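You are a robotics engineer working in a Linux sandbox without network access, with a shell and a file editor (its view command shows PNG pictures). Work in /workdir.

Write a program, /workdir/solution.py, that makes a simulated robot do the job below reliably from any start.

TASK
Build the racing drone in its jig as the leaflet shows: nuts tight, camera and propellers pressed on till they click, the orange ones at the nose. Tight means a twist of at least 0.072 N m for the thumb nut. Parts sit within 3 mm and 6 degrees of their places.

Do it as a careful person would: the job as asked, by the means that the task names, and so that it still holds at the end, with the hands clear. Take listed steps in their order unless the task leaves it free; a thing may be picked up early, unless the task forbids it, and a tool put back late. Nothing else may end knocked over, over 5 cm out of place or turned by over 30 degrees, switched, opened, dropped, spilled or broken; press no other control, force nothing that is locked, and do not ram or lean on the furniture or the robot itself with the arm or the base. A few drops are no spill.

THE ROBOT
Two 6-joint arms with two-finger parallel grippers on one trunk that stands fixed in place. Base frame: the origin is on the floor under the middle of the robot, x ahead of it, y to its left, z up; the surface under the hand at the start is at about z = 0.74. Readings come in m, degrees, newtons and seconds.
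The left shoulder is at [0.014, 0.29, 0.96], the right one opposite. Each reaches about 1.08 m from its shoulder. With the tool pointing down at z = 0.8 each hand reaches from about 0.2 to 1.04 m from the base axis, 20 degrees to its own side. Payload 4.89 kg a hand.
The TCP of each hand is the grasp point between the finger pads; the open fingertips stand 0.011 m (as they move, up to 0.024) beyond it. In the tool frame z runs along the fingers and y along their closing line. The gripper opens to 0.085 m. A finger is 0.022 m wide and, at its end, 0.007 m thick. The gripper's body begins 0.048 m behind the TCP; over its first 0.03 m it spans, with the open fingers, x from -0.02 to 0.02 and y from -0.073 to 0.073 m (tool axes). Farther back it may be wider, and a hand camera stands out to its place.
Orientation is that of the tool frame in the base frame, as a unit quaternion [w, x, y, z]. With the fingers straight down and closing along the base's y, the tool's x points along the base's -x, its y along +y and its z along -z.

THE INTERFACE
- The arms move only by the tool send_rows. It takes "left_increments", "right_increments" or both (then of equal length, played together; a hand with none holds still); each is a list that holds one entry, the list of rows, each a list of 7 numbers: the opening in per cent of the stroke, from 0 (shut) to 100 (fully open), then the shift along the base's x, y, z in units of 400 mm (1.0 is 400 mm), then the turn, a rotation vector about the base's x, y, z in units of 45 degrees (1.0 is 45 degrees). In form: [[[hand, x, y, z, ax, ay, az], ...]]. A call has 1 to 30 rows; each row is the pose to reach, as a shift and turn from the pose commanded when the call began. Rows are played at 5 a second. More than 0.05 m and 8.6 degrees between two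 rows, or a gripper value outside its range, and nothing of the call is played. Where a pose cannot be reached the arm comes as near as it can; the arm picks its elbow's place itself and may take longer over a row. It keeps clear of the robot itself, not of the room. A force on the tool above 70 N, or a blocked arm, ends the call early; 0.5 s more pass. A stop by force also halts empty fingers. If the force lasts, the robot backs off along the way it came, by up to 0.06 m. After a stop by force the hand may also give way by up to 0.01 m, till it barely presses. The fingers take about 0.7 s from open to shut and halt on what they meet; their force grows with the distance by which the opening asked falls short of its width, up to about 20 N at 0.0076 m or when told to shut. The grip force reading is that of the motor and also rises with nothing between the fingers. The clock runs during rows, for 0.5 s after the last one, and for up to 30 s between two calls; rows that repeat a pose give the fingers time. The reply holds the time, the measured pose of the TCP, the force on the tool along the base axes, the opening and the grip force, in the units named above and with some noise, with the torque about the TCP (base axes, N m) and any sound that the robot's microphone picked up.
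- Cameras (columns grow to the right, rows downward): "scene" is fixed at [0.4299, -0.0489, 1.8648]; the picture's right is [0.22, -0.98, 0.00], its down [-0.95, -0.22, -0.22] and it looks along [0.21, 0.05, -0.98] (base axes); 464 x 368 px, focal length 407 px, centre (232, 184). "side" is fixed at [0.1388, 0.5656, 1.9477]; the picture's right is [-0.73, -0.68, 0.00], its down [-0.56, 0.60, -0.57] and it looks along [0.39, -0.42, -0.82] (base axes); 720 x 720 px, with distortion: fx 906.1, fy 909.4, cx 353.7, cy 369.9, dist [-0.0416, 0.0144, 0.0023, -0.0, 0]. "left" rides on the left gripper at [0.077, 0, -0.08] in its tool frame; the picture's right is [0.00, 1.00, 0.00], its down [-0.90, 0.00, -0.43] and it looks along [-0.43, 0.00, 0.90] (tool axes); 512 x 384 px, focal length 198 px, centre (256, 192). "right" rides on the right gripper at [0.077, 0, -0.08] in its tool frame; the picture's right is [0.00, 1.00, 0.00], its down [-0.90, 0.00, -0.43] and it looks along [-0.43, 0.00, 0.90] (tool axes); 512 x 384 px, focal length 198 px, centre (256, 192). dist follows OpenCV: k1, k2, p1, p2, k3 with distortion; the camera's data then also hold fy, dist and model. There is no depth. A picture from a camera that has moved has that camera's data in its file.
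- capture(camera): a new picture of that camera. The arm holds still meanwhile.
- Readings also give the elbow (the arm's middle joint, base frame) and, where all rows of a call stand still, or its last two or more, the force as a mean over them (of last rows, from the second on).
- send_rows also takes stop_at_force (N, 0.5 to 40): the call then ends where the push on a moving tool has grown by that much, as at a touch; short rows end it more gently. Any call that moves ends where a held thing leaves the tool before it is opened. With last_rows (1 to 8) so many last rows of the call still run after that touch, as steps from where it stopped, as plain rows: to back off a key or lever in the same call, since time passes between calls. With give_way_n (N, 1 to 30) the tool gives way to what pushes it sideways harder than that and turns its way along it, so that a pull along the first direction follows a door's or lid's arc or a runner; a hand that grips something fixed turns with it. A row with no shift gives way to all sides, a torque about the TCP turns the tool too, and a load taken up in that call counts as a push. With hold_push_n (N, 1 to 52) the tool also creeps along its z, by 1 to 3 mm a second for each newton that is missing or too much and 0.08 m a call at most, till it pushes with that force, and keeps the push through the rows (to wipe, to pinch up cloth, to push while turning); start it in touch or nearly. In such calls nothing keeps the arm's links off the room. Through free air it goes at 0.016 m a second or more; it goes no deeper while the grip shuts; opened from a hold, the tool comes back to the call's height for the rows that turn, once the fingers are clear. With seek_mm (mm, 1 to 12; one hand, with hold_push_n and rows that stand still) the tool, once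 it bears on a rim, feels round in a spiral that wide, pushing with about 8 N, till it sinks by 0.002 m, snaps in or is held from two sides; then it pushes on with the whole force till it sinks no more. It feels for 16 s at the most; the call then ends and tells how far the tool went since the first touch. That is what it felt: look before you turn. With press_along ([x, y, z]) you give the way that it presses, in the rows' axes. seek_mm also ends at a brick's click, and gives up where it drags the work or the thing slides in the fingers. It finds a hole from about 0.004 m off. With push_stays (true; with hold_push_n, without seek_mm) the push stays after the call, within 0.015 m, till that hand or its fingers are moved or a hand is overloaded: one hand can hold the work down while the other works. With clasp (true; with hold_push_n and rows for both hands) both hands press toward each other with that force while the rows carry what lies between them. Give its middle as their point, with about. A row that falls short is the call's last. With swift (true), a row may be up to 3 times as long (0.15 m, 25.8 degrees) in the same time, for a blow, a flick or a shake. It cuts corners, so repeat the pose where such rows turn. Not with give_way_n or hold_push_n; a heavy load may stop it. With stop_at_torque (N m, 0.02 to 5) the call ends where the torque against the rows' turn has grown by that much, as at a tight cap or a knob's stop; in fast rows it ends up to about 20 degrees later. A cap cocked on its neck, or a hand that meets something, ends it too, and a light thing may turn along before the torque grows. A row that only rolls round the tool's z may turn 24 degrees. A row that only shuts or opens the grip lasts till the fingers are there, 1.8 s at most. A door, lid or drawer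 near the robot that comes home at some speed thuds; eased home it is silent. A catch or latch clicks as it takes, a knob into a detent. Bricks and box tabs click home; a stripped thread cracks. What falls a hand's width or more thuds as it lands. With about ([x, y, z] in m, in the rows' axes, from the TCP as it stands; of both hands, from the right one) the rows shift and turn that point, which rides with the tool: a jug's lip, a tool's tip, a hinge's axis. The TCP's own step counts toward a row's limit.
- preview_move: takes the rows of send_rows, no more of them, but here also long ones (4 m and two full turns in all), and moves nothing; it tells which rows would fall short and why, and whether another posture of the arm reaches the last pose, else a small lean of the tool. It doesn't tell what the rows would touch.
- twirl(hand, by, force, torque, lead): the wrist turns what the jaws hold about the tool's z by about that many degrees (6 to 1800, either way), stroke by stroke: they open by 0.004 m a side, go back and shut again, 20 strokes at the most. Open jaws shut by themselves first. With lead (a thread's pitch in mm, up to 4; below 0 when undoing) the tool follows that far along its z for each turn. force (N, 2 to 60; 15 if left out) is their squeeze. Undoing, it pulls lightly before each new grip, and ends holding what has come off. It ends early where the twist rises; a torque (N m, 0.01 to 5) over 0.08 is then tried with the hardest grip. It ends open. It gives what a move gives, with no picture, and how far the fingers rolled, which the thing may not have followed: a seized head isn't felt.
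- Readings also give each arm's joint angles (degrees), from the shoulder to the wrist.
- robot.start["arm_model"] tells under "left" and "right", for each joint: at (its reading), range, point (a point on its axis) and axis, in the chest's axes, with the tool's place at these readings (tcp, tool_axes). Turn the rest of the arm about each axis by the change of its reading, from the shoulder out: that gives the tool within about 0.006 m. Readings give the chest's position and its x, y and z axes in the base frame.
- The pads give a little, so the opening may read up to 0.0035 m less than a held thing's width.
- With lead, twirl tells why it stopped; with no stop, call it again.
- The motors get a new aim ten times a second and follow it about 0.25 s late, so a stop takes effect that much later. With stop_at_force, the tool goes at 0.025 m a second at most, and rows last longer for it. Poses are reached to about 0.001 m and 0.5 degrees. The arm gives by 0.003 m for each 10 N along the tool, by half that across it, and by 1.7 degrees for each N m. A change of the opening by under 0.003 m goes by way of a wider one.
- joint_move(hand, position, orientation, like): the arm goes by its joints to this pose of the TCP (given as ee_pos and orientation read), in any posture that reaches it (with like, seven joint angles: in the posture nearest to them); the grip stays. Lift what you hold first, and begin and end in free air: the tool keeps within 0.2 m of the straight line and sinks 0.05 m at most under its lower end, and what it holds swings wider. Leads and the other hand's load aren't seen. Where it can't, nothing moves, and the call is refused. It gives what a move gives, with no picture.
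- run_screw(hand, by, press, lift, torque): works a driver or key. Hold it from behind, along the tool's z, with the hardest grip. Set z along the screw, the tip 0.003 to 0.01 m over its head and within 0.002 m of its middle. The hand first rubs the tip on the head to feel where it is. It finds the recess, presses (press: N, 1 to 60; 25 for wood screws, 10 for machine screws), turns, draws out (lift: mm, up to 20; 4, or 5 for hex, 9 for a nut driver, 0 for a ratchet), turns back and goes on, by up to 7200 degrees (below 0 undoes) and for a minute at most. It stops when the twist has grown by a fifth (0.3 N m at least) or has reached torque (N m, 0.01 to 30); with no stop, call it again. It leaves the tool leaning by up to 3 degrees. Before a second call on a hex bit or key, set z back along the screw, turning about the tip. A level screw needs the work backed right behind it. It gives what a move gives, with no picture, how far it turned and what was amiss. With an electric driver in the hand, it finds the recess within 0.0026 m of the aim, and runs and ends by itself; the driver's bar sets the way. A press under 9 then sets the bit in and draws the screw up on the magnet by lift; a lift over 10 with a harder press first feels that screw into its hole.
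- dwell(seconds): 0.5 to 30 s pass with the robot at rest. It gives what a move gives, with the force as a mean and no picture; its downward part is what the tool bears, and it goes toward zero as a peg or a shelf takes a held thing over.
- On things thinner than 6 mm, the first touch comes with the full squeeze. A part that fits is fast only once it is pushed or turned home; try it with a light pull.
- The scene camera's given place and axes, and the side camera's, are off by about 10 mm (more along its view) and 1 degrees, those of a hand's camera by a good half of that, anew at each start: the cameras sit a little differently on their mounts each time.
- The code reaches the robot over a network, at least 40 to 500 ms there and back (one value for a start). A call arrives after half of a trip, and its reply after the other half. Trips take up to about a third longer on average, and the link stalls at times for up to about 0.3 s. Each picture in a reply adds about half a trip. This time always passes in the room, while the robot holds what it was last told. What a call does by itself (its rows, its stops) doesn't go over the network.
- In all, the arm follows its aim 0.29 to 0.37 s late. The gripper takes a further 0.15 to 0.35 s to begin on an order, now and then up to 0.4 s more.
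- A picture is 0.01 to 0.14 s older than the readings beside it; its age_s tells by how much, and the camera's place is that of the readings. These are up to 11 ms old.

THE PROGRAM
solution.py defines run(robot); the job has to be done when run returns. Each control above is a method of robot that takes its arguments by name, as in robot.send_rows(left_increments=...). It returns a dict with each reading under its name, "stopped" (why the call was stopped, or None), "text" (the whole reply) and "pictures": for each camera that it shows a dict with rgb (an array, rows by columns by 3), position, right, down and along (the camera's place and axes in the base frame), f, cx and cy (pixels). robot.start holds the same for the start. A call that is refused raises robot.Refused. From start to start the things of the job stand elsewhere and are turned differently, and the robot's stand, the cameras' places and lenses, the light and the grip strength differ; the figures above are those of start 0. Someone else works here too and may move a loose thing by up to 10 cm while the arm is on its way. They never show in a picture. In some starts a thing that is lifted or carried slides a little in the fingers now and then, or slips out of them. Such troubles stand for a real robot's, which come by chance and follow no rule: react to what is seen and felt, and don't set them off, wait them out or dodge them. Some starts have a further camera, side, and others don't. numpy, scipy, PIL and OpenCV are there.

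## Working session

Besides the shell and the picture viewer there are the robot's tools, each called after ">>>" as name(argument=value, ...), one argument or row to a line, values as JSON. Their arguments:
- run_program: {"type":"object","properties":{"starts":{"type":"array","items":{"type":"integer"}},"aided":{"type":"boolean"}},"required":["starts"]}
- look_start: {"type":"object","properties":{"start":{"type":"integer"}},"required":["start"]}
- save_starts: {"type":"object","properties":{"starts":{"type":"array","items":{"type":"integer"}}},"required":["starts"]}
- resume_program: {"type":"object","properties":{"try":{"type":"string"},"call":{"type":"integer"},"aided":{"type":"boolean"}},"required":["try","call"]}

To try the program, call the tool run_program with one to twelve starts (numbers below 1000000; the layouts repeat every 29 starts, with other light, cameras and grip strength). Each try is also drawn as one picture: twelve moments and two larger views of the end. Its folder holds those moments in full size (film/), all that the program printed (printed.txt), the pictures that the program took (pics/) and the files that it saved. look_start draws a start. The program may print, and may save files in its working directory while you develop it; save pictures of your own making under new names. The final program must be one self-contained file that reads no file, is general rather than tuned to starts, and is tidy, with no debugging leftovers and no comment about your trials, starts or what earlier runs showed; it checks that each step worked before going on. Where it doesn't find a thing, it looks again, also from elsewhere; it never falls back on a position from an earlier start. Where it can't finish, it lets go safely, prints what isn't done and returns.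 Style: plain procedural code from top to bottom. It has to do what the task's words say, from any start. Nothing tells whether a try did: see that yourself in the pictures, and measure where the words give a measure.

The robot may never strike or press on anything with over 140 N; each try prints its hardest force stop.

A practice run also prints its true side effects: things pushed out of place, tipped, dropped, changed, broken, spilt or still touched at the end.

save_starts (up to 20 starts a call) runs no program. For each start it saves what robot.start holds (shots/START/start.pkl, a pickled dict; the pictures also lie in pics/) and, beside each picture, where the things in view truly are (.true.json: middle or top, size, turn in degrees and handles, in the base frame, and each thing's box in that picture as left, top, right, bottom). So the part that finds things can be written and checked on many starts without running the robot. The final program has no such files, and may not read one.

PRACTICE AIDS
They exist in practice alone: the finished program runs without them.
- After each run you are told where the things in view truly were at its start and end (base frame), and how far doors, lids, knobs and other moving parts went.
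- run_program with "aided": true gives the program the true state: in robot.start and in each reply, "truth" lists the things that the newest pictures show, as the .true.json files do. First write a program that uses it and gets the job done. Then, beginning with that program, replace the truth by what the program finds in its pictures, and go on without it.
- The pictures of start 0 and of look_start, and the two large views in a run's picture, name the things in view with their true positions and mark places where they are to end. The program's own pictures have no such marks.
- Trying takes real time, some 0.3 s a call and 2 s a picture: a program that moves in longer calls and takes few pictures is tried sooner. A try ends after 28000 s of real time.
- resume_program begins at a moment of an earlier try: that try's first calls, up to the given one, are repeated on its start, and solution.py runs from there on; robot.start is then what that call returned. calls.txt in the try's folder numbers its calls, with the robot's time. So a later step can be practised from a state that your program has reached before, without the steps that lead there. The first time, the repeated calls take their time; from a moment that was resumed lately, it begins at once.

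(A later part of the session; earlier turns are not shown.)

```bash
cd /workdir && nproc && for l in 0 9 19 27; do (timeout 500 python3 dev/mock.py $l > tmp/mock_$l.txt 2>&1 &) ; done; sleep 200; for l in 0 9 19 27; do echo == $l; tail -n 3 tmp/mock_$l.txt | cut -c1-200; grep -c MOVE tmp/mock_$l.txt; done
```

```text
2
== 0
MB 193 real 118 cpu 62 The drone is built.

0 sim time 1241 466
0
== 9
MB 193 real 111 cpu 56 The drone is built.

9 sim time 1168 435
0
== 19
MB 192 real 121 cpu 62 The drone is built.

19 sim time 1189 444
0
== 27
MB 195 real 122 cpu 62 The drone is built.

27 sim time 1211 455
0
```

>>> run_program(
  starts=[125,126,149,150,151,152,153,156,157,158,161,163],
)

```text
start 125: the program ran to its end; ended at 1445 s after 694 calls; force stops 0; side effects: none; picture: runs/023_start125/film.png
truly, at the start (base frame, m): motor arm middle [0.854, 0.05, 0.757], turned 104.0 degrees; motor arm middle [0.913, 0.398, 0.757], turned 174.0 degrees; motor arm middle [0.527, 0.008, 0.757], turned 63.0 degrees; motor arm middle [0.502, 0.16, 0.757], turned 47.0 degrees; speed controller middle [0.727, 0.302, 0.744], turned -88.0 degrees; flight controller middle [0.795, 0.179, 0.744], turned 48.0 degrees; standoff middle [0.576, -0.112, 0.755], turned -87.0 degrees; standoff middle [0.88, -0.306, 0.765], turned -81.0 degrees; standoff middle [0.949, -0.249, 0.755], turned -164.0 degrees; standoff middle [0.481, -0.198, 0.755], turned -131.0 degrees; top plate middle [0.728, -0.456, 0.745], turned 8.0 degrees; push-on propeller middle [0.585, -0.256, 0.748], turned -86.0 degrees; push-on propeller middle [0.749, -0.263, 0.748], turned -98.0 degrees; push-on propeller middle [0.663, -0.282, 0.748], turned -94.0 degrees; push-on propeller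 middle [0.798, -0.251, 0.748], turned -90.0 degrees; thumb nut middle [0.766, -0.366, 0.745], turned 33.0 degrees
truly, at the end (base frame, m): motor arm middle [0.663, 0.025, 0.782], turned 135.0 degrees; motor arm middle [0.662, -0.084, 0.782], turned -136.0 degrees; motor arm middle [0.771, 0.025, 0.782], turned 45.0 degrees; motor arm middle [0.771, -0.084, 0.782], turned -45.0 degrees; speed controller middle [0.727, -0.029, 0.776], turned -90.0 degrees; flight controller middle [0.717, -0.029, 0.785], turned -90.0 degrees; standoff middle [0.683, 0.005, 0.786], turned -81.0 degrees; standoff middle [0.682, -0.064, 0.786], turned -75.0 degrees; standoff middle [0.751, -0.063, 0.786], turned -152.0 degrees; standoff middle [0.751, 0.004, 0.786], turned -126.0 degrees; top plate middle [0.717, -0.03, 0.806], turned 90.0 degrees; push-on propeller middle [0.629, 0.059, 0.799], turned -46.0 degrees; push-on propeller middle [0.805, 0.059, 0.799], turned -135.0 degrees; push-on propeller middle [0.628, -0.117, 0.799], turned -136.0 degrees; push-on propeller middle [0.805, -0.117, 0.799], turned -46.0 degrees; thumb nut middle [0.751, 0.004, 0.809], turned 5.0 degrees
MB 190 real 4127 cpu 65 The drone is built.

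start 126: the program ran to its end; ended at 1400 s after 676 calls; force stops 0; side effects: none; picture: runs/023_start126/film.png
truly, at the start (base frame, m): motor arm middle [0.652, 0.413, 0.757], turned -71.0 degrees; motor arm middle [0.8, 0.371, 0.757], turned -102.0 degrees; motor arm middle [0.778, -0.002, 0.757], turned 71.0 degrees; motor arm middle [0.538, 0.345, 0.757], turned -68.0 degrees; speed controller middle [0.437, 0.135, 0.744], turned -147.0 degrees; flight controller middle [0.532, 0.23, 0.744], turned 76.0 degrees; standoff middle [0.532, -0.207, 0.755], turned 158.0 degrees; standoff middle [0.53, -0.167, 0.755], turned -168.0 degrees; standoff middle [0.594, 0.086, 0.763], turned -150.0 degrees; standoff middle [0.703, -0.377, 0.755], turned -160.0 degrees; top plate middle [0.581, -0.43, 0.745], turned -160.0 degrees; push-on propeller middle [0.473, -0.313, 0.748], turned 68.0 degrees; push-on propeller middle [0.652, -0.198, 0.748], turned -96.0 degrees; push-on propeller middle [0.478, -0.076, 0.748], turned -89.0 degrees; push-on propeller middle [0.698, -0.234, 0.748], turned -84.0 degrees; thumb nut middle [0.609, -0.322, 0.745], turned -108.0 degrees
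truly, at the end (base frame, m): motor arm middle [0.562, 0.074, 0.782], turned 136.0 degrees; motor arm middle [0.562, -0.034, 0.782], turned -135.0 degrees; motor arm middle [0.671, 0.075, 0.782], turned 45.0 degrees; motor arm middle [0.671, -0.034, 0.782], turned -45.0 degrees; speed controller middle [0.627, 0.02, 0.776], turned -90.0 degrees; flight controller middle [0.617, 0.02, 0.785], turned -90.0 degrees; standoff middle [0.65, -0.013, 0.786], turned 171.0 degrees; standoff middle [0.583, -0.014, 0.786], turned -160.0 degrees; standoff middle [0.651, 0.054, 0.786], turned -158.0 degrees; standoff middle [0.583, 0.054, 0.786], turned -154.0 degrees; top plate middle [0.616, 0.02, 0.806], turned -90.0 degrees; push-on propeller middle [0.529, -0.068, 0.799], turned 45.0 degrees; push-on propeller middle [0.705, 0.108, 0.799], turned -136.0 degrees; push-on propeller middle [0.528, 0.108, 0.799], turned -45.0 degrees; push-on propeller middle [0.705, -0.067, 0.799], turned -45.0 degrees; thumb nut middle [0.651, 0.055, 0.809], turned -128.0 degrees
MB 193 real 4514 cpu 64 The drone is built.

start 149: the program ran to its end; ended at 1381 s after 672 calls; force stops 0; side effects: none; picture: runs/023_start149/film.png
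truly, at the start (base frame, m): motor arm middle [0.934, 0.402, 0.757], turned 33.0 degrees; motor arm middle [0.837, 0.215, 0.757], turned 76.0 degrees; motor arm middle [0.567, 0.302, 0.757], turned 105.0 degrees; motor arm middle [0.88, 0.039, 0.757], turned 75.0 degrees; speed controller middle [0.721, 0.397, 0.744], turned 7.0 degrees; flight controller middle [0.831, 0.461, 0.744], turned 45.0 degrees; standoff middle [0.74, -0.052, 0.763], turned -156.0 degrees; standoff middle [0.931, -0.362, 0.755], turned 65.0 degrees; standoff middle [0.931, -0.298, 0.755], turned -26.0 degrees; standoff middle [0.633, -0.12, 0.755], turned 165.0 degrees; top plate middle [0.611, -0.368, 0.745], turned 25.0 degrees; push-on propeller middle [0.513, -0.174, 0.748], turned -166.0 degrees; push-on propeller middle [0.746, -0.198, 0.748], turned -91.0 degrees; push-on propeller middle [0.598, -0.267, 0.748], turned 9.0 degrees; push-on propeller middle [0.708, -0.259, 0.748], turned -92.0 degrees; thumb nut middle [0.925, -0.23, 0.745], turned -74.0 degrees
truly, at the end (base frame, m): motor arm middle [0.772, -0.034, 0.782], turned -45.0 degrees; motor arm middle [0.664, -0.035, 0.782], turned -134.0 degrees; motor arm middle [0.662, 0.074, 0.782], turned 135.0 degrees; motor arm middle [0.771, 0.074, 0.782], turned 44.0 degrees; speed controller middle [0.727, 0.02, 0.776], turned -90.0 degrees; flight controller middle [0.717, 0.02, 0.785], turned -89.0 degrees; standoff middle [0.751, 0.054, 0.786], turned -161.0 degrees; standoff middle [0.751, -0.014, 0.786], turned 59.0 degrees; standoff middle [0.684, -0.014, 0.786], turned -11.0 degrees; standoff middle [0.683, 0.053, 0.786], turned 174.0 degrees; top plate middle [0.717, 0.02, 0.806], turned 91.0 degrees; push-on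 propeller middle [0.63, -0.069, 0.799], turned -135.0 degrees; push-on propeller middle [0.805, 0.108, 0.799], turned -135.0 degrees; push-on propeller middle [0.629, 0.107, 0.799], turned -45.0 degrees; push-on propeller middle [0.806, -0.067, 0.799], turned -45.0 degrees; thumb nut middle [0.752, -0.014, 0.809], turned -85.0 degrees
MB 191 real 4234 cpu 78 The drone is built.

start 150: the program ran to its end; ended at 703 s after 400 calls; force stops 0; side effects: none; picture: runs/023_start150/film.png
truly, at the start (base frame, m): motor arm middle [0.442, 0.158, 0.757], turned -51.0 degrees; motor arm middle [0.512, 0.368, 0.757], turned -174.0 degrees; motor arm middle [0.592, 0.17, 0.757], turned 97.0 degrees; motor arm middle [0.679, 0.221, 0.757], turned 122.0 degrees; speed controller middle [0.737, 0.349, 0.744], turned 48.0 degrees; flight controller middle [0.408, 0.314, 0.744], turned -94.0 degrees; standoff middle [0.798, 0.097, 0.755], turned -140.0 degrees; standoff middle [0.66, -0.474, 0.755], turned -53.0 degrees; standoff middle [0.747, -0.486, 0.755], turned -21.0 degrees; standoff middle [0.882, -0.374, 0.755], turned 83.0 degrees; top plate middle [0.411, -0.388, 0.745], turned 69.0 degrees; push-on propeller middle [0.468, -0.234, 0.748], turned -31.0 degrees; push-on propeller middle [0.649, -0.278, 0.748], turned -98.0 degrees; push-on propeller middle [0.583, -0.274, 0.748], turned -74.0 degrees; push-on propeller middle [0.709, -0.28, 0.748], turned -97.0 degrees; thumb nut middle [0.725, -0.381, 0.745], turned 117.0 degrees
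truly, at the end (base frame, m): motor arm middle [0.672, -0.084, 0.782], turned -45.0 degrees; motor arm middle [0.562, 0.025, 0.782], turned 135.0 degrees; motor arm middle [0.671, 0.024, 0.782], turned 45.0 degrees; motor arm middle [0.563, -0.084, 0.782], turned -135.0 degrees; speed controller middle [0.627, -0.03, 0.775], turned -90.0 degrees; flight controller middle [0.617, -0.03, 0.784], turned -90.0 degrees; standoff middle [0.651, -0.064, 0.786], turned 22.0 degrees; standoff middle [0.583, 0.004, 0.786], turned -53.0 degrees; standoff middle [0.584, -0.063, 0.786], turned -21.0 degrees; standoff middle [0.651, 0.004, 0.786], turned 64.0 degrees; top plate middle [0.571, -0.093, 0.775], turned 48.0 degrees; push-on propeller middle [0.468, -0.234, 0.748], turned -31.0 degrees; push-on propeller middle [0.649, -0.278, 0.748], turned -98.0 degrees; push-on propeller middle [0.583, -0.274, 0.748], turned -74.0 degrees; push-on propeller middle [0.709, -0.28, 0.748], turned -97.0 degrees; thumb nut middle [0.725, -0.381, 0.745], turned 117.0 degrees
MB 192 real 1110 cpu 71 Not done: top plate not put on; nut not put on; nut not put on; nut not put on; nut not put on; teal propeller not put on; teal propeller not put on; orange propeller not put on; orange propeller not put on

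start 151: the program ran to its end; ended at 1623 s after 693 calls; force stops 0; side effects: none; picture: runs/023_start151/film.png
truly, at the start (base frame, m): motor arm middle [0.402, 0.125, 0.757], turned 137.0 degrees; motor arm middle [0.585, 0.246, 0.757], turned -96.0 degrees; motor arm middle [0.679, 0.341, 0.757], turned 92.0 degrees; motor arm middle [0.77, 0.265, 0.757], turned 72.0 degrees; speed controller middle [0.57, 0.417, 0.744], turned 154.0 degrees; flight controller middle [0.518, 0.237, 0.744], turned -153.0 degrees; standoff middle [0.767, -0.082, 0.755], turned 105.0 degrees; standoff middle [0.517, -0.052, 0.763], turned 161.0 degrees; standoff middle [0.5, -0.171, 0.755], turned 99.0 degrees; standoff middle [0.699, -0.483, 0.755], turned -162.0 degrees; top plate middle [0.546, -0.362, 0.745], turned -115.0 degrees; push-on propeller middle [0.557, -0.187, 0.748], turned -94.0 degrees; push-on propeller middle [0.641, -0.175, 0.748], turned -85.0 degrees; push-on propeller middle [0.598, -0.198, 0.748], turned -89.0 degrees; push-on propeller middle [0.688, -0.208, 0.748], turned -83.0 degrees; thumb nut middle [0.749, -0.334, 0.745], turned -71.0 degrees
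truly, at the end (base frame, m): motor arm middle [0.562, -0.035, 0.782], turned -135.0 degrees; motor arm middle [0.672, -0.034, 0.782], turned -44.0 degrees; motor arm middle [0.562, 0.074, 0.782], turned 136.0 degrees; motor arm middle [0.671, 0.074, 0.782], turned 45.0 degrees; speed controller middle [0.627, 0.02, 0.776], turned -90.0 degrees; flight controller middle [0.617, 0.02, 0.785], turned -90.0 degrees; standoff middle [0.582, -0.015, 0.786], turned 111.0 degrees; standoff middle [0.651, 0.053, 0.786], turned 162.0 degrees; standoff middle [0.583, 0.053, 0.786], turned 99.0 degrees; standoff middle [0.651, -0.014, 0.786], turned -174.0 degrees; top plate middle [0.616, 0.019, 0.806], turned -90.0 degrees; push-on propeller middle [0.529, -0.069, 0.799], turned -135.0 degrees; push-on propeller middle [0.705, 0.108, 0.799], turned -135.0 degrees; push-on propeller middle [0.528, 0.107, 0.799], turned -45.0 degrees; push-on propeller middle [0.706, -0.068, 0.799], turned -45.0 degrees; thumb nut middle [0.583, 0.054, 0.809], turned -87.0 degrees
MB 192 real 4469 cpu 65 The drone is built.

start 152: the program ran to its end; ended at 1411 s after 706 calls; force stops 0; side effects: none; picture: runs/023_start152/film.png
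truly, at the start (base frame, m): motor arm middle [0.585, 0.278, 0.757], turned -108.0 degrees; motor arm middle [0.692, 0.259, 0.757], turned 101.0 degrees; motor arm middle [0.761, 0.313, 0.757], turned 89.0 degrees; motor arm middle [0.759, 0.155, 0.757], turned 7.0 degrees; speed controller middle [0.429, 0.073, 0.744], turned -31.0 degrees; flight controller middle [0.478, 0.307, 0.744], turned 9.0 degrees; standoff middle [0.76, 0.081, 0.763], turned -120.0 degrees; standoff middle [0.648, -0.388, 0.755], turned -49.0 degrees; standoff middle [0.651, -0.065, 0.763], turned 139.0 degrees; standoff middle [0.942, -0.256, 0.755], turned -82.0 degrees; top plate middle [0.508, -0.311, 0.745], turned -110.0 degrees; push-on propeller middle [0.505, -0.1, 0.748], turned 67.0 degrees; push-on propeller middle [0.588, -0.172, 0.748], turned -74.0 degrees; push-on propeller middle [0.688, -0.179, 0.748], turned -84.0 degrees; push-on propeller middle [0.744, -0.176, 0.748], turned -84.0 degrees; thumb nut middle [0.756, -0.336, 0.745], turned -83.0 degrees
truly, at the end (base frame, m): motor arm middle [0.613, -0.034, 0.782], turned -135.0 degrees; motor arm middle [0.721, 0.075, 0.782], turned 46.0 degrees; motor arm middle [0.612, 0.075, 0.782], turned 136.0 degrees; motor arm middle [0.722, -0.034, 0.782], turned -44.0 degrees; speed controller middle [0.677, 0.021, 0.776], turned -89.0 degrees; flight controller middle [0.667, 0.021, 0.785], turned -89.0 degrees; standoff middle [0.701, 0.055, 0.786], turned -111.0 degrees; standoff middle [0.633, -0.013, 0.786], turned -43.0 degrees; standoff middle [0.633, 0.055, 0.786], turned 159.0 degrees; top plate middle [0.667, 0.02, 0.806], turned -89.0 degrees; push-on propeller middle [0.58, -0.068, 0.799], turned 45.0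 degrees; push-on propeller middle [0.757, -0.067, 0.799], turned -45.0 degrees; push-on propeller middle [0.578, 0.108, 0.799], turned -45.0 degrees; push-on propeller middle [0.754, 0.109, 0.799], turned -135.0 degrees; thumb nut middle [0.633, 0.054, 0.809], turned -91.0 degrees; thumb nut middle [0.701, 0.055, 0.809], turned -116.0 degrees
MB 191 real 4050 cpu 69 The drone is built.

start 153: the program ran to its end; ended at 1560 s after 609 calls; force stops 0; side effects: none; picture: runs/023_start153/film.png
truly, at the start (base frame, m): motor arm middle [0.63, 0.223, 0.757], turned 122.0 degrees; motor arm middle [0.531, 0.336, 0.757], turned 173.0 degrees; motor arm middle [0.797, 0.352, 0.757], turned -133.0 degrees; motor arm middle [0.712, 0.214, 0.757], turned 88.0 degrees; speed controller middle [0.399, 0.228, 0.744], turned 107.0 degrees; flight controller middle [0.522, 0.099, 0.744], turned 142.0 degrees; standoff middle [0.445, -0.083, 0.755], turned -58.0 degrees; standoff middle [0.757, -0.503, 0.755], turned 121.0 degrees; standoff middle [0.688, -0.167, 0.763], turned -144.0 degrees; standoff middle [0.62, -0.392, 0.755], turned 124.0 degrees; top plate middle [0.493, -0.487, 0.745], turned 113.0 degrees; push-on propeller middle [0.396, -0.165, 0.748], turned -54.0 degrees; push-on propeller middle [0.631, -0.268, 0.748], turned -90.0 degrees; push-on propeller middle [0.568, -0.273, 0.748], turned -113.0 degrees; push-on propeller middle [0.695, -0.31, 0.748], turned -97.0 degrees; thumb nut middle [0.662, -0.429, 0.745], turned -61.0 degrees
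truly, at the end (base frame, m): motor arm middle [0.671, -0.026, 0.782], turned 46.0 degrees; motor arm middle [0.562, -0.026, 0.782], turned 135.0 degrees; motor arm middle [0.562, -0.134, 0.782], turned -136.0 degrees; motor arm middle [0.672, -0.135, 0.782], turned -45.0 degrees; speed controller middle [0.627, -0.081, 0.776], turned -90.0 degrees; flight controller middle [0.617, -0.081, 0.785], turned -90.0 degrees; standoff middle [0.651, -0.047, 0.786], turned -59.0 degrees; standoff middle [0.651, -0.115, 0.786], turned 127.0 degrees; standoff middle [0.583, -0.114, 0.786], turned -146.0 degrees; standoff middle [0.583, -0.046, 0.786], turned 123.0 degrees; top plate middle [0.617, -0.08, 0.806], turned 90.0 degrees; push-on propeller middle [0.529, 0.008, 0.799], turned -45.0 degrees; push-on propeller middle [0.705, 0.008, 0.799], turned -135.0 degrees; push-on propeller middle [0.528, -0.168, 0.799], turned -135.0 degrees; push-on propeller middle [0.706, -0.168, 0.799], turned -46.0 degrees; thumb nut middle [0.651, -0.047, 0.809], turned -88.0 degrees
MB 192 real 4753 cpu 66 The drone is built.

start 156: the program ran to its end; ended at 1340 s after 643 calls; force stops 0; side effects: none; picture: runs/023_start156/film.png
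truly, at the start (base frame, m): motor arm middle [0.603, 0.285, 0.757], turned 93.0 degrees; motor arm middle [0.499, 0.277, 0.757], turned -23.0 degrees; motor arm middle [0.735, 0.437, 0.757], turned -171.0 degrees; motor arm middle [0.767, 0.274, 0.757], turned 99.0 degrees; speed controller middle [0.679, 0.239, 0.744], turned -57.0 degrees; flight controller middle [0.852, 0.346, 0.744], turned -80.0 degrees; standoff middle [0.862, -0.286, 0.755], turned 180.0 degrees; standoff middle [0.719, -0.049, 0.763], turned 39.0 degrees; standoff middle [0.62, -0.055, 0.763], turned -16.0 degrees; standoff middle [0.822, 0.002, 0.755], turned -79.0 degrees; top plate middle [0.521, -0.377, 0.745], turned -14.0 degrees; push-on propeller middle [0.479, -0.124, 0.748], turned 64.0 degrees; push-on propeller middle [0.685, -0.226, 0.748], turned -90.0 degrees; push-on propeller middle [0.619, -0.2, 0.748], turned 56.0 degrees; push-on propeller middle [0.747, -0.22, 0.748], turned 85.0 degrees; thumb nut middle [0.632, -0.335, 0.745], turned 168.0 degrees
truly, at the end (base frame, m): motor arm middle [0.613, -0.033, 0.782], turned -135.0 degrees; motor arm middle [0.722, -0.034, 0.782], turned -45.0 degrees; motor arm middle [0.613, 0.075, 0.782], turned 135.0 degrees; motor arm middle [0.721, 0.075, 0.782], turned 46.0 degrees; speed controller middle [0.677, 0.02, 0.776], turned -90.0 degrees; flight controller middle [0.667, 0.02, 0.785], turned -90.0 degrees; standoff middle [0.701, -0.013, 0.786], turned -179.0 degrees; standoff middle [0.634, 0.055, 0.786], turned 38.0 degrees; standoff middle [0.701, 0.054, 0.786], turned -22.0 degrees; standoff middle [0.633, -0.013, 0.786], turned -71.0 degrees; top plate middle [0.667, 0.021, 0.806], turned -90.0 degrees;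 push-on propeller middle [0.579, 0.109, 0.799], turned 135.0 degrees; push-on propeller middle [0.754, 0.11, 0.799], turned -135.0 degrees; push-on propeller middle [0.579, -0.067, 0.799], turned 45.0 degrees; push-on propeller middle [0.755, -0.068, 0.799], turned 136.0 degrees; thumb nut middle [0.633, 0.055, 0.809], turned 174.0 degrees
MB 193 real 4320 cpu 64 The drone is built.

start 157: the program ran to its end; ended at 896 s after 483 calls; force stops 1, the hardest at 70 N; side effects: none; picture: runs/023_start157/film.png
truly, at the start (base frame, m): motor arm middle [0.394, 0.282, 0.757], turned -137.0 degrees; motor arm middle [0.562, 0.172, 0.757], turned -69.0 degrees; motor arm middle [0.866, 0.289, 0.757], turned 92.0 degrees; motor arm middle [0.38, 0.062, 0.757], turned 84.0 degrees; speed controller middle [0.699, 0.184, 0.744], turned -133.0 degrees; flight controller middle [0.67, 0.315, 0.744], turned 39.0 degrees; standoff middle [0.699, -0.01, 0.763], turned 84.0 degrees; standoff middle [0.592, 0.042, 0.763], turned -92.0 degrees; standoff middle [0.862, -0.471, 0.755], turned 112.0 degrees; standoff middle [0.604, -0.148, 0.755], turned 3.0 degrees; top plate middle [0.479, -0.181, 0.745], turned -4.0 degrees; push-on propeller middle [0.339, -0.213, 0.748], turned -138.0 degrees; push-on propeller middle [0.647, -0.246, 0.748], turned -82.0 degrees; push-on propeller middle [0.601, -0.25, 0.748], turned -92.0 degrees; push-on propeller middle [0.703, -0.238, 0.748], turned -102.0 degrees; thumb nut middle [0.598, -0.364, 0.745], turned 20.0 degrees
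truly, at the end (base frame, m): motor arm middle [0.563, -0.085, 0.782], turned -134.0 degrees; motor arm middle [0.672, -0.085, 0.782], turned -44.0 degrees; motor arm middle [0.563, 0.024, 0.782], turned 136.0 degrees; motor arm middle [0.673, 0.023, 0.782], turned 44.0 degrees; speed controller middle [0.627, -0.03, 0.775], turned -91.0 degrees; flight controller middle [0.618, -0.031, 0.784], turned -90.0 degrees; standoff middle [0.584, 0.004, 0.786], turned 101.0 degrees; standoff middle [0.652, 0.004, 0.786], turned -97.0 degrees; standoff middle [0.651, -0.065, 0.786], turned 112.0 degrees; standoff middle [0.583, -0.063, 0.786], turned 3.0 degrees; top plate middle [0.617, -0.03, 0.806], turned -90.0 degrees; push-on propeller middle [0.339, -0.213, 0.748], turned -138.0 degrees; push-on propeller middle [0.647, -0.246, 0.748], turned -82.0 degrees; push-on propeller middle [0.601, -0.25, 0.748], turned -92.0 degrees; push-on propeller middle [0.703, -0.238, 0.748], turned -102.0 degrees; thumb nut middle [0.598, -0.364, 0.745], turned 20.0 degrees
MB 193 real 1467 cpu 69 Not done: top plate not put on; nut not put on; nut not put on; nut not put on; nut not put on; teal propeller not put on; teal propeller not put on; orange propeller not put on; orange propeller not put on

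start 158: the program ran to its end; ended at 1394 s after 665 calls; force stops 0; side effects: none; picture: runs/023_start158/film.png
truly, at the start (base frame, m): motor arm middle [0.679, 0.206, 0.757], turned -106.0 degrees; motor arm middle [0.437, 0.273, 0.757], turned -10.0 degrees; motor arm middle [0.677, 0.37, 0.757], turned -1.0 degrees; motor arm middle [0.826, 0.157, 0.757], turned 99.0 degrees; speed controller middle [0.49, 0.092, 0.744], turned -52.0 degrees; flight controller middle [0.874, 0.267, 0.744], turned 149.0 degrees; standoff middle [0.571, -0.017, 0.755], turned -68.0 degrees; standoff middle [0.632, -0.006, 0.763], turned -166.0 degrees; standoff middle [0.557, -0.116, 0.755], turned 76.0 degrees; standoff middle [0.592, -0.483, 0.765], turned -117.0 degrees; top plate middle [0.58, -0.488, 0.745], turned 34.0 degrees; push-on propeller middle [0.626, -0.239, 0.748], turned -77.0 degrees; push-on propeller middle [0.741, -0.241, 0.748], turned -98.0 degrees; push-on propeller middle [0.692, -0.269, 0.748], turned -89.0 degrees; push-on propeller middle [0.802, -0.273, 0.748], turned -77.0 degrees; thumb nut middle [0.799, -0.376, 0.745], turned -110.0 degrees
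truly, at the end (base frame, m): motor arm middle [0.663, -0.084, 0.782], turned -135.0 degrees; motor arm middle [0.772, -0.084, 0.782], turned -43.0 degrees; motor arm middle [0.662, 0.023, 0.782], turned 137.0 degrees; motor arm middle [0.77, 0.025, 0.782], turned 46.0 degrees; speed controller middle [0.727, -0.03, 0.776], turned -90.0 degrees; flight controller middle [0.717, -0.03, 0.785], turned -90.0 degrees; standoff middle [0.75, 0.004, 0.786], turned -66.0 degrees; standoff middle [0.683, 0.004, 0.786], turned -160.0 degrees; standoff middle [0.683, -0.064, 0.786], turned 81.0 degrees; standoff middle [0.751, -0.064, 0.786], turned -108.0 degrees; top plate middle [0.717, -0.03, 0.806], turned 91.0 degrees; push-on propeller middle [0.627, 0.056, 0.799], turned -45.0 degrees; push-on propeller middle [0.804, 0.059, 0.799], turned -135.0 degrees; push-on propeller middle [0.629, -0.118, 0.799], turned -135.0 degrees; push-on propeller middle [0.807, -0.116, 0.799], turned -46.0 degrees; thumb nut middle [0.683, 0.004, 0.809], turned -93.0 degrees
MB 191 real 4196 cpu 63 The drone is built.

start 161: the program ran to its end; ended at 1399 s after 690 calls; force stops 0; side effects: none; picture: runs/023_start161/film.png
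truly, at the start (base frame, m): motor arm middle [0.614, 0.287, 0.757], turned 63.0 degrees; motor arm middle [0.79, 0.224, 0.757], turned 132.0 degrees; motor arm middle [0.485, 0.314, 0.757], turned -57.0 degrees; motor arm middle [0.91, 0.352, 0.757], turned -94.0 degrees; speed controller middle [0.706, 0.403, 0.744], turned 132.0 degrees; flight controller middle [0.608, 0.181, 0.744], turned 78.0 degrees; standoff middle [0.66, 0.16, 0.755], turned -29.0 degrees; standoff middle [0.47, -0.162, 0.755], turned -3.0 degrees; standoff middle [0.722, -0.365, 0.755], turned -54.0 degrees; standoff middle [0.507, 0.029, 0.755], turned 117.0 degrees; top plate middle [0.456, -0.249, 0.745], turned -16.0 degrees; push-on propeller middle [0.49, -0.069, 0.748], turned 72.0 degrees; push-on propeller middle [0.699, -0.213, 0.748], turned -94.0 degrees; push-on propeller middle [0.644, -0.17, 0.748], turned -103.0 degrees; push-on propeller middle [0.764, -0.229, 0.748], turned -89.0 degrees; thumb nut middle [0.797, -0.32, 0.745], turned -30.0 degrees
truly, at the end (base frame, m): motor arm middle [0.613, 0.075, 0.782], turned 135.0 degrees; motor arm middle [0.721, 0.075, 0.782], turned 45.0 degrees; motor arm middle [0.722, -0.034, 0.782], turned -45.0 degrees; motor arm middle [0.613, -0.034, 0.782], turned -135.0 degrees; speed controller middle [0.677, 0.02, 0.776], turned -90.0 degrees; flight controller middle [0.667, 0.02, 0.785], turned -90.0 degrees; standoff middle [0.633, 0.055, 0.786], turned -34.0 degrees; standoff middle [0.633, -0.014, 0.786], turned 16.0 degrees; standoff middle [0.701, -0.013, 0.786], turned -56.0 degrees; standoff middle [0.701, 0.055, 0.786], turned 118.0 degrees; top plate middle [0.667, 0.021, 0.806], turned 91.0 degrees; push-on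 propeller middle [0.579, 0.109, 0.799], turned 135.0 degrees; push-on propeller middle [0.755, 0.109, 0.799], turned -135.0 degrees; push-on propeller middle [0.579, -0.068, 0.799], turned -135.0 degrees; push-on propeller middle [0.755, -0.068, 0.799], turned -45.0 degrees; thumb nut middle [0.633, 0.054, 0.809], turned -38.0 degrees
MB 191 real 4316 cpu 81 The drone is built.

start 163: the program ran to its end; ended at 1690 s after 737 calls; force stops 0; side effects: none; picture: runs/023_start163/film.png
truly, at the start (base frame, m): motor arm middle [0.527, 0.185, 0.757], turned 133.0 degrees; motor arm middle [0.656, 0.432, 0.757], turned 29.0 degrees; motor arm middle [0.767, 0.457, 0.757], turned -105.0 degrees; motor arm middle [0.8, 0.246, 0.757], turned -93.0 degrees; speed controller middle [0.489, 0.042, 0.744], turned 43.0 degrees; flight controller middle [0.515, 0.372, 0.744], turned -9.0 degrees; standoff middle [0.847, -0.318, 0.755], turned 59.0 degrees; standoff middle [0.836, -0.076, 0.755], turned -127.0 degrees; standoff middle [0.765, -0.47, 0.755], turned 66.0 degrees; standoff middle [0.707, -0.06, 0.763], turned -55.0 degrees; top plate middle [0.488, -0.404, 0.745], turned 148.0 degrees; push-on propeller middle [0.49, -0.121, 0.748], turned -107.0 degrees; push-on propeller middle [0.703, -0.207, 0.748], turned -90.0 degrees; push-on propeller middle [0.582, -0.215, 0.748], turned 52.0 degrees; push-on propeller middle [0.75, -0.172, 0.748], turned -86.0 degrees; thumb nut middle [0.656, -0.291, 0.745], turned -67.0 degrees
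truly, at the end (base frame, m): motor arm middle [0.721, 0.075, 0.782], turned 45.0 degrees; motor arm middle [0.721, -0.034, 0.782], turned -46.0 degrees; motor arm middle [0.612, 0.075, 0.782], turned 134.0 degrees; motor arm middle [0.612, -0.034, 0.782], turned -135.0 degrees; speed controller middle [0.676, 0.021, 0.776], turned -90.0 degrees; flight controller middle [0.666, 0.021, 0.785], turned -90.0 degrees; standoff middle [0.701, -0.013, 0.786], turned -158.0 degrees; standoff middle [0.633, 0.055, 0.786], turned -132.0 degrees; standoff middle [0.633, -0.013, 0.786], turned 65.0 degrees; standoff middle [0.701, 0.054, 0.786], turned -51.0 degrees; top plate middle [0.666, 0.02, 0.806], turned 90.0 degrees; push-on propeller middle [0.579, 0.11, 0.799], turned -45.0 degrees; push-on propeller middle [0.755, 0.109, 0.799], turned -135.0 degrees; push-on propeller middle [0.578, -0.067, 0.799], turned 45.0 degrees; push-on propeller middle [0.754, -0.068, 0.799], turned -45.0 degrees; thumb nut middle [0.701, 0.055, 0.809], turned -103.0 degrees
MB 194 real 4554 cpu 93 The drone is built.
```

```bash
cd /workdir; for s in 150 157; do echo == $s; awk '/built 11/{p=1} p' runs/023_start$s/out.txt | cut -c1-230 | head -70; done
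```

```text
== 150
CHECKPOINT 302 built 11 cpu 52
MOVE top plate right final 3 [ 410.85 -388.09  740.    159.3 ] [0. 0.] tool [-20.7  -0.   -0. ] -> [ 616.92  -29.8   800.5  -179.9 ] [ 0.1  0.  -0. ]
  examine top plate [0.93 0.93] [ 411.07 -388.4   740.    159.35] 0.95 moved [ 0.22 -0.31  0.  ] raw 0.0
  examine top plate [0.74 0.74] [ 411.   -388.24  740.    159.35] 0.84 moved [-0.07  0.16  0.  ] raw -0.4
  #310 t=539.9 r=3 shut: err [ 0.3  -0.46  0.08] F [ 0.3 -1.   0.4] T [0.01, 0.02, 0.0] gap 36.0
  load False [-0.12  0.01  0.18] [ 0.2  -0.05  0.06] 0.98 px 0.1
  #313 t=544.4 r=9 LOST: err [0. 0. 0.] F [ 0.1 -0.1  0.2] T [-0.01, -0.05, 0.0] gap 0.0 stopped in row 13 (right hand): the held thing left the tool; the commanded pose is now the measured one
  hunt top plate [ 411.   -388.24  744.55] []
  hunt top plate [579.6 -93.7 855.2] []
  hunt top plate [ 332. -458.] []
  hunt top plate [ 512. -458.] []
  hunt top plate [ 332. -238.] []
  hunt top plate [ 512. -238.] []
  hunt top plate [ 692. -458.] []
  hunt top plate [ 692. -238.] []
  hunt top plate [332. -18.] []
  hunt top plate [ 872. -458.] []
  hunt top plate [ 872. -238.] []
  hunt top plate [332. 202.] []
  hunt top plate [512. 202.] []
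  hunt top plate [332. 422.] []
  hunt top plate [512. 422.] []
  hunt top plate [692. 422.] []
  hunt top plate [872. 422.] []
  hunt top plate [332. 642.] []
  hunt top plate [512. 642.] []
  hunt top plate [692. 642.] []
NO MOVE []
  hunt top plate [ 419.6 -329.8 1029.5] []
  hunt top plate [ 332. -238.] []
  hunt top plate [ 512. -238.] []
  hunt top plate [ 332. -458.] []
  hunt top plate [ 512. -458.] []
  hunt top plate [ 692. -238.] []
  hunt top plate [ 692. -458.] []
  hunt top plate [332. -18.] []
  hunt top plate [ 872. -238.] []
  hunt top plate [ 872. -458.] []
  hunt top plate [332. 202.] []
  hunt top plate [512. 202.] []
  hunt top plate [332. 422.] []
  hunt top plate [512. 422.] []
  hunt top plate [692. 422.] []
  hunt top plate [872. 422.] []
  hunt top plate [332. 642.] []
  hunt top plate [512. 642.] []
  hunt top plate [692. 642.] []
Not done: top plate not put on; nut not put on; nut not put on; nut not put on; nut not put on; teal propeller not put on; teal propeller not put on; orange propeller not put on; orange propeller not put on
== 157
CHECKPOINT 352 built 11 cpu 49
MOVE top plate right final 7 [ 479.12 -180.9   740.     85.65] [0. 0.] tool [-4.35 -0.   -0.  ] -> [616.88 -29.72 800.5    0.02] [-89.98  -0.    -0.  ]
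  examine top plate [0.83 0.83] [ 479.15 -180.96  740.     85.62] 0.83 moved [ 0.03 -0.06  0.  ] raw 0.0
  examine top plate [0.71 0.71] [ 479.23 -180.58  740.     85.69] 0.76 moved [0.09 0.38 0.  ] raw -0.6
  #361 t=676.5 r=2 shut: err [-0.03  0.58  0.06] F [ 0.3 -0.2  1.4] T [-0.05, -0.02, -0.01] gap 40.2
  load False [-0.38 -0.06  0.94] [-0.04  0.88  0.17] 0.82 px 0.53
  #364 t=680.3 r=2 LOST: err [0. 0. 0.] F [ 0.2 -0.2 -0.7] T [0.0, 0.02, 0.02] gap 0.0 stopped in row 7 (right hand): the held thing left the tool; the commanded pose is now the measured one
  hunt top plate [ 479.23 -180.58  744.55] []
  hunt top plate [ 515.  -139.6  854.5] []
  hunt top plate [ 512. -238.] []
  hunt top plate [ 332. -238.] [(array([ 483.96, -177.13,  740.  ,   82.3 ]), (np.float64(0.0), np.int64(0)), np.float64(0.6192090309272378))]
MOVE top plate right final 6 [ 483.96 -177.13  740.     82.3 ] [0. 0.] tool [-7.7 -0.  -0. ] -> [616.88 -29.72 800.5    0.02] [-89.98  -0.    -0.  ]
  examine top plate [0.58 0.58] [ 483.13 -177.34  740.     82.02] 0.59 moved [-0.82 -0.21  0.  ] raw 0.0
  examine top plate [0.68 0.68] [ 483.27 -177.43  740.     81.97] 0.62 moved [ 0.14 -0.09  0.  ] raw -1.0
  #384 t=709.7 r=2 shut: err [ 0.83 -0.07 -0.24] F [-0.3  0.2 -0.1] T [-0.02, 0.01, -0.02] gap 40.0
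  load False [-0.55 -0.07  1.03] [-0.12  0.88  0.19] 0.83 px 0.62
  load True [0.08 0.01 0.18] [-0.06 -0.21 -0.06] 0.55 px 0.23
  #393 t=723.7 r=4 settled: err [0. 0. 0.] F [-0.1  0.  -0.1] T [-0.01, 0.02, 0.03] gap 0.0 stopped in row 4 (right hand): the force on the tool passed its limit at 70 N (the readings are from after the stop); the commanded pose i
  #394 t=726.7 r=10 touch 7.9 side [-0.08 -0.65]: err [0. 0. 0.] F [-0.7  0.1  1.4] T [-0.02, -0.02, 0.03] gap 0.0 stopped in row 11 (right hand): FORCE
  #394 t=726.7 r=10 NOT ON: err [0. 0. 0.] F [-0.7  0.1  1.4] T [-0.02, -0.02, 0.03] gap 0.0 stopped in row 11 (right hand): FORCE
  #394 t=726.7 r=10 LOST: err [0. 0. 0.] F [-0.7  0.1  1.4] T [-0.02, -0.02, 0.03] gap 0.0 stopped in row 11 (right hand): FORCE
  hunt top plate [ 483.27 -177.43  744.55] []
  hunt top plate [616.8 -31.2 835. ] []
  hunt top plate [ 512. -238.] []
  hunt top plate [ 332. -238.] []
  hunt top plate [ 692. -238.] []
  hunt top plate [332. -18.] []
  hunt top plate [ 512. -458.] []
  hunt top plate [ 332. -458.] []
  hunt top plate [ 692. -458.] []
  hunt top plate [512. 202.] []
  hunt top plate [332. 202.] []
  hunt top plate [ 872. -458.] []
  hunt top plate [872. 202.] []
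  hunt top plate [512. 422.] []
  hunt top plate [332. 422.] []
  hunt top plate [692. 422.] []
  hunt top plate [872. 422.] []
  hunt top plate [512. 642.] []
  hunt top plate [332. 642.] []
  hunt top plate [692. 642.] []
NO MOVE []
  hunt top plate [ 421.4 -327.3 1029.7] []
  hunt top plate [ 332. -238.] []
  hunt top plate [ 512. -238.] []
  hunt top plate [ 332. -458.] []
  hunt top plate [ 512. -458.] []
  hunt top plate [ 692. -238.] []
  hunt top plate [ 692. -458.] []
  hunt top plate [332. -18.] []
  hunt top plate [ 872. -458.] []
  hunt top plate [332. 202.] []
  hunt top plate [512. 202.] []
  hunt top plate [872. 202.] []
  hunt top plate [332. 422.] []
  hunt top plate [512. 422.] []
  hunt top plate [692. 422.] []
  hunt top plate [872. 422.] []
  hunt top plate [332. 642.] []
  hunt top plate [512. 642.] []
  hunt top plate [692. 642.] []
Not done: top plate not put on; nut not put on; nut not put on; nut not put on; nut not put on; teal propeller not put on; teal propeller not put on; orange propeller not put on; orange propeller not put on
```

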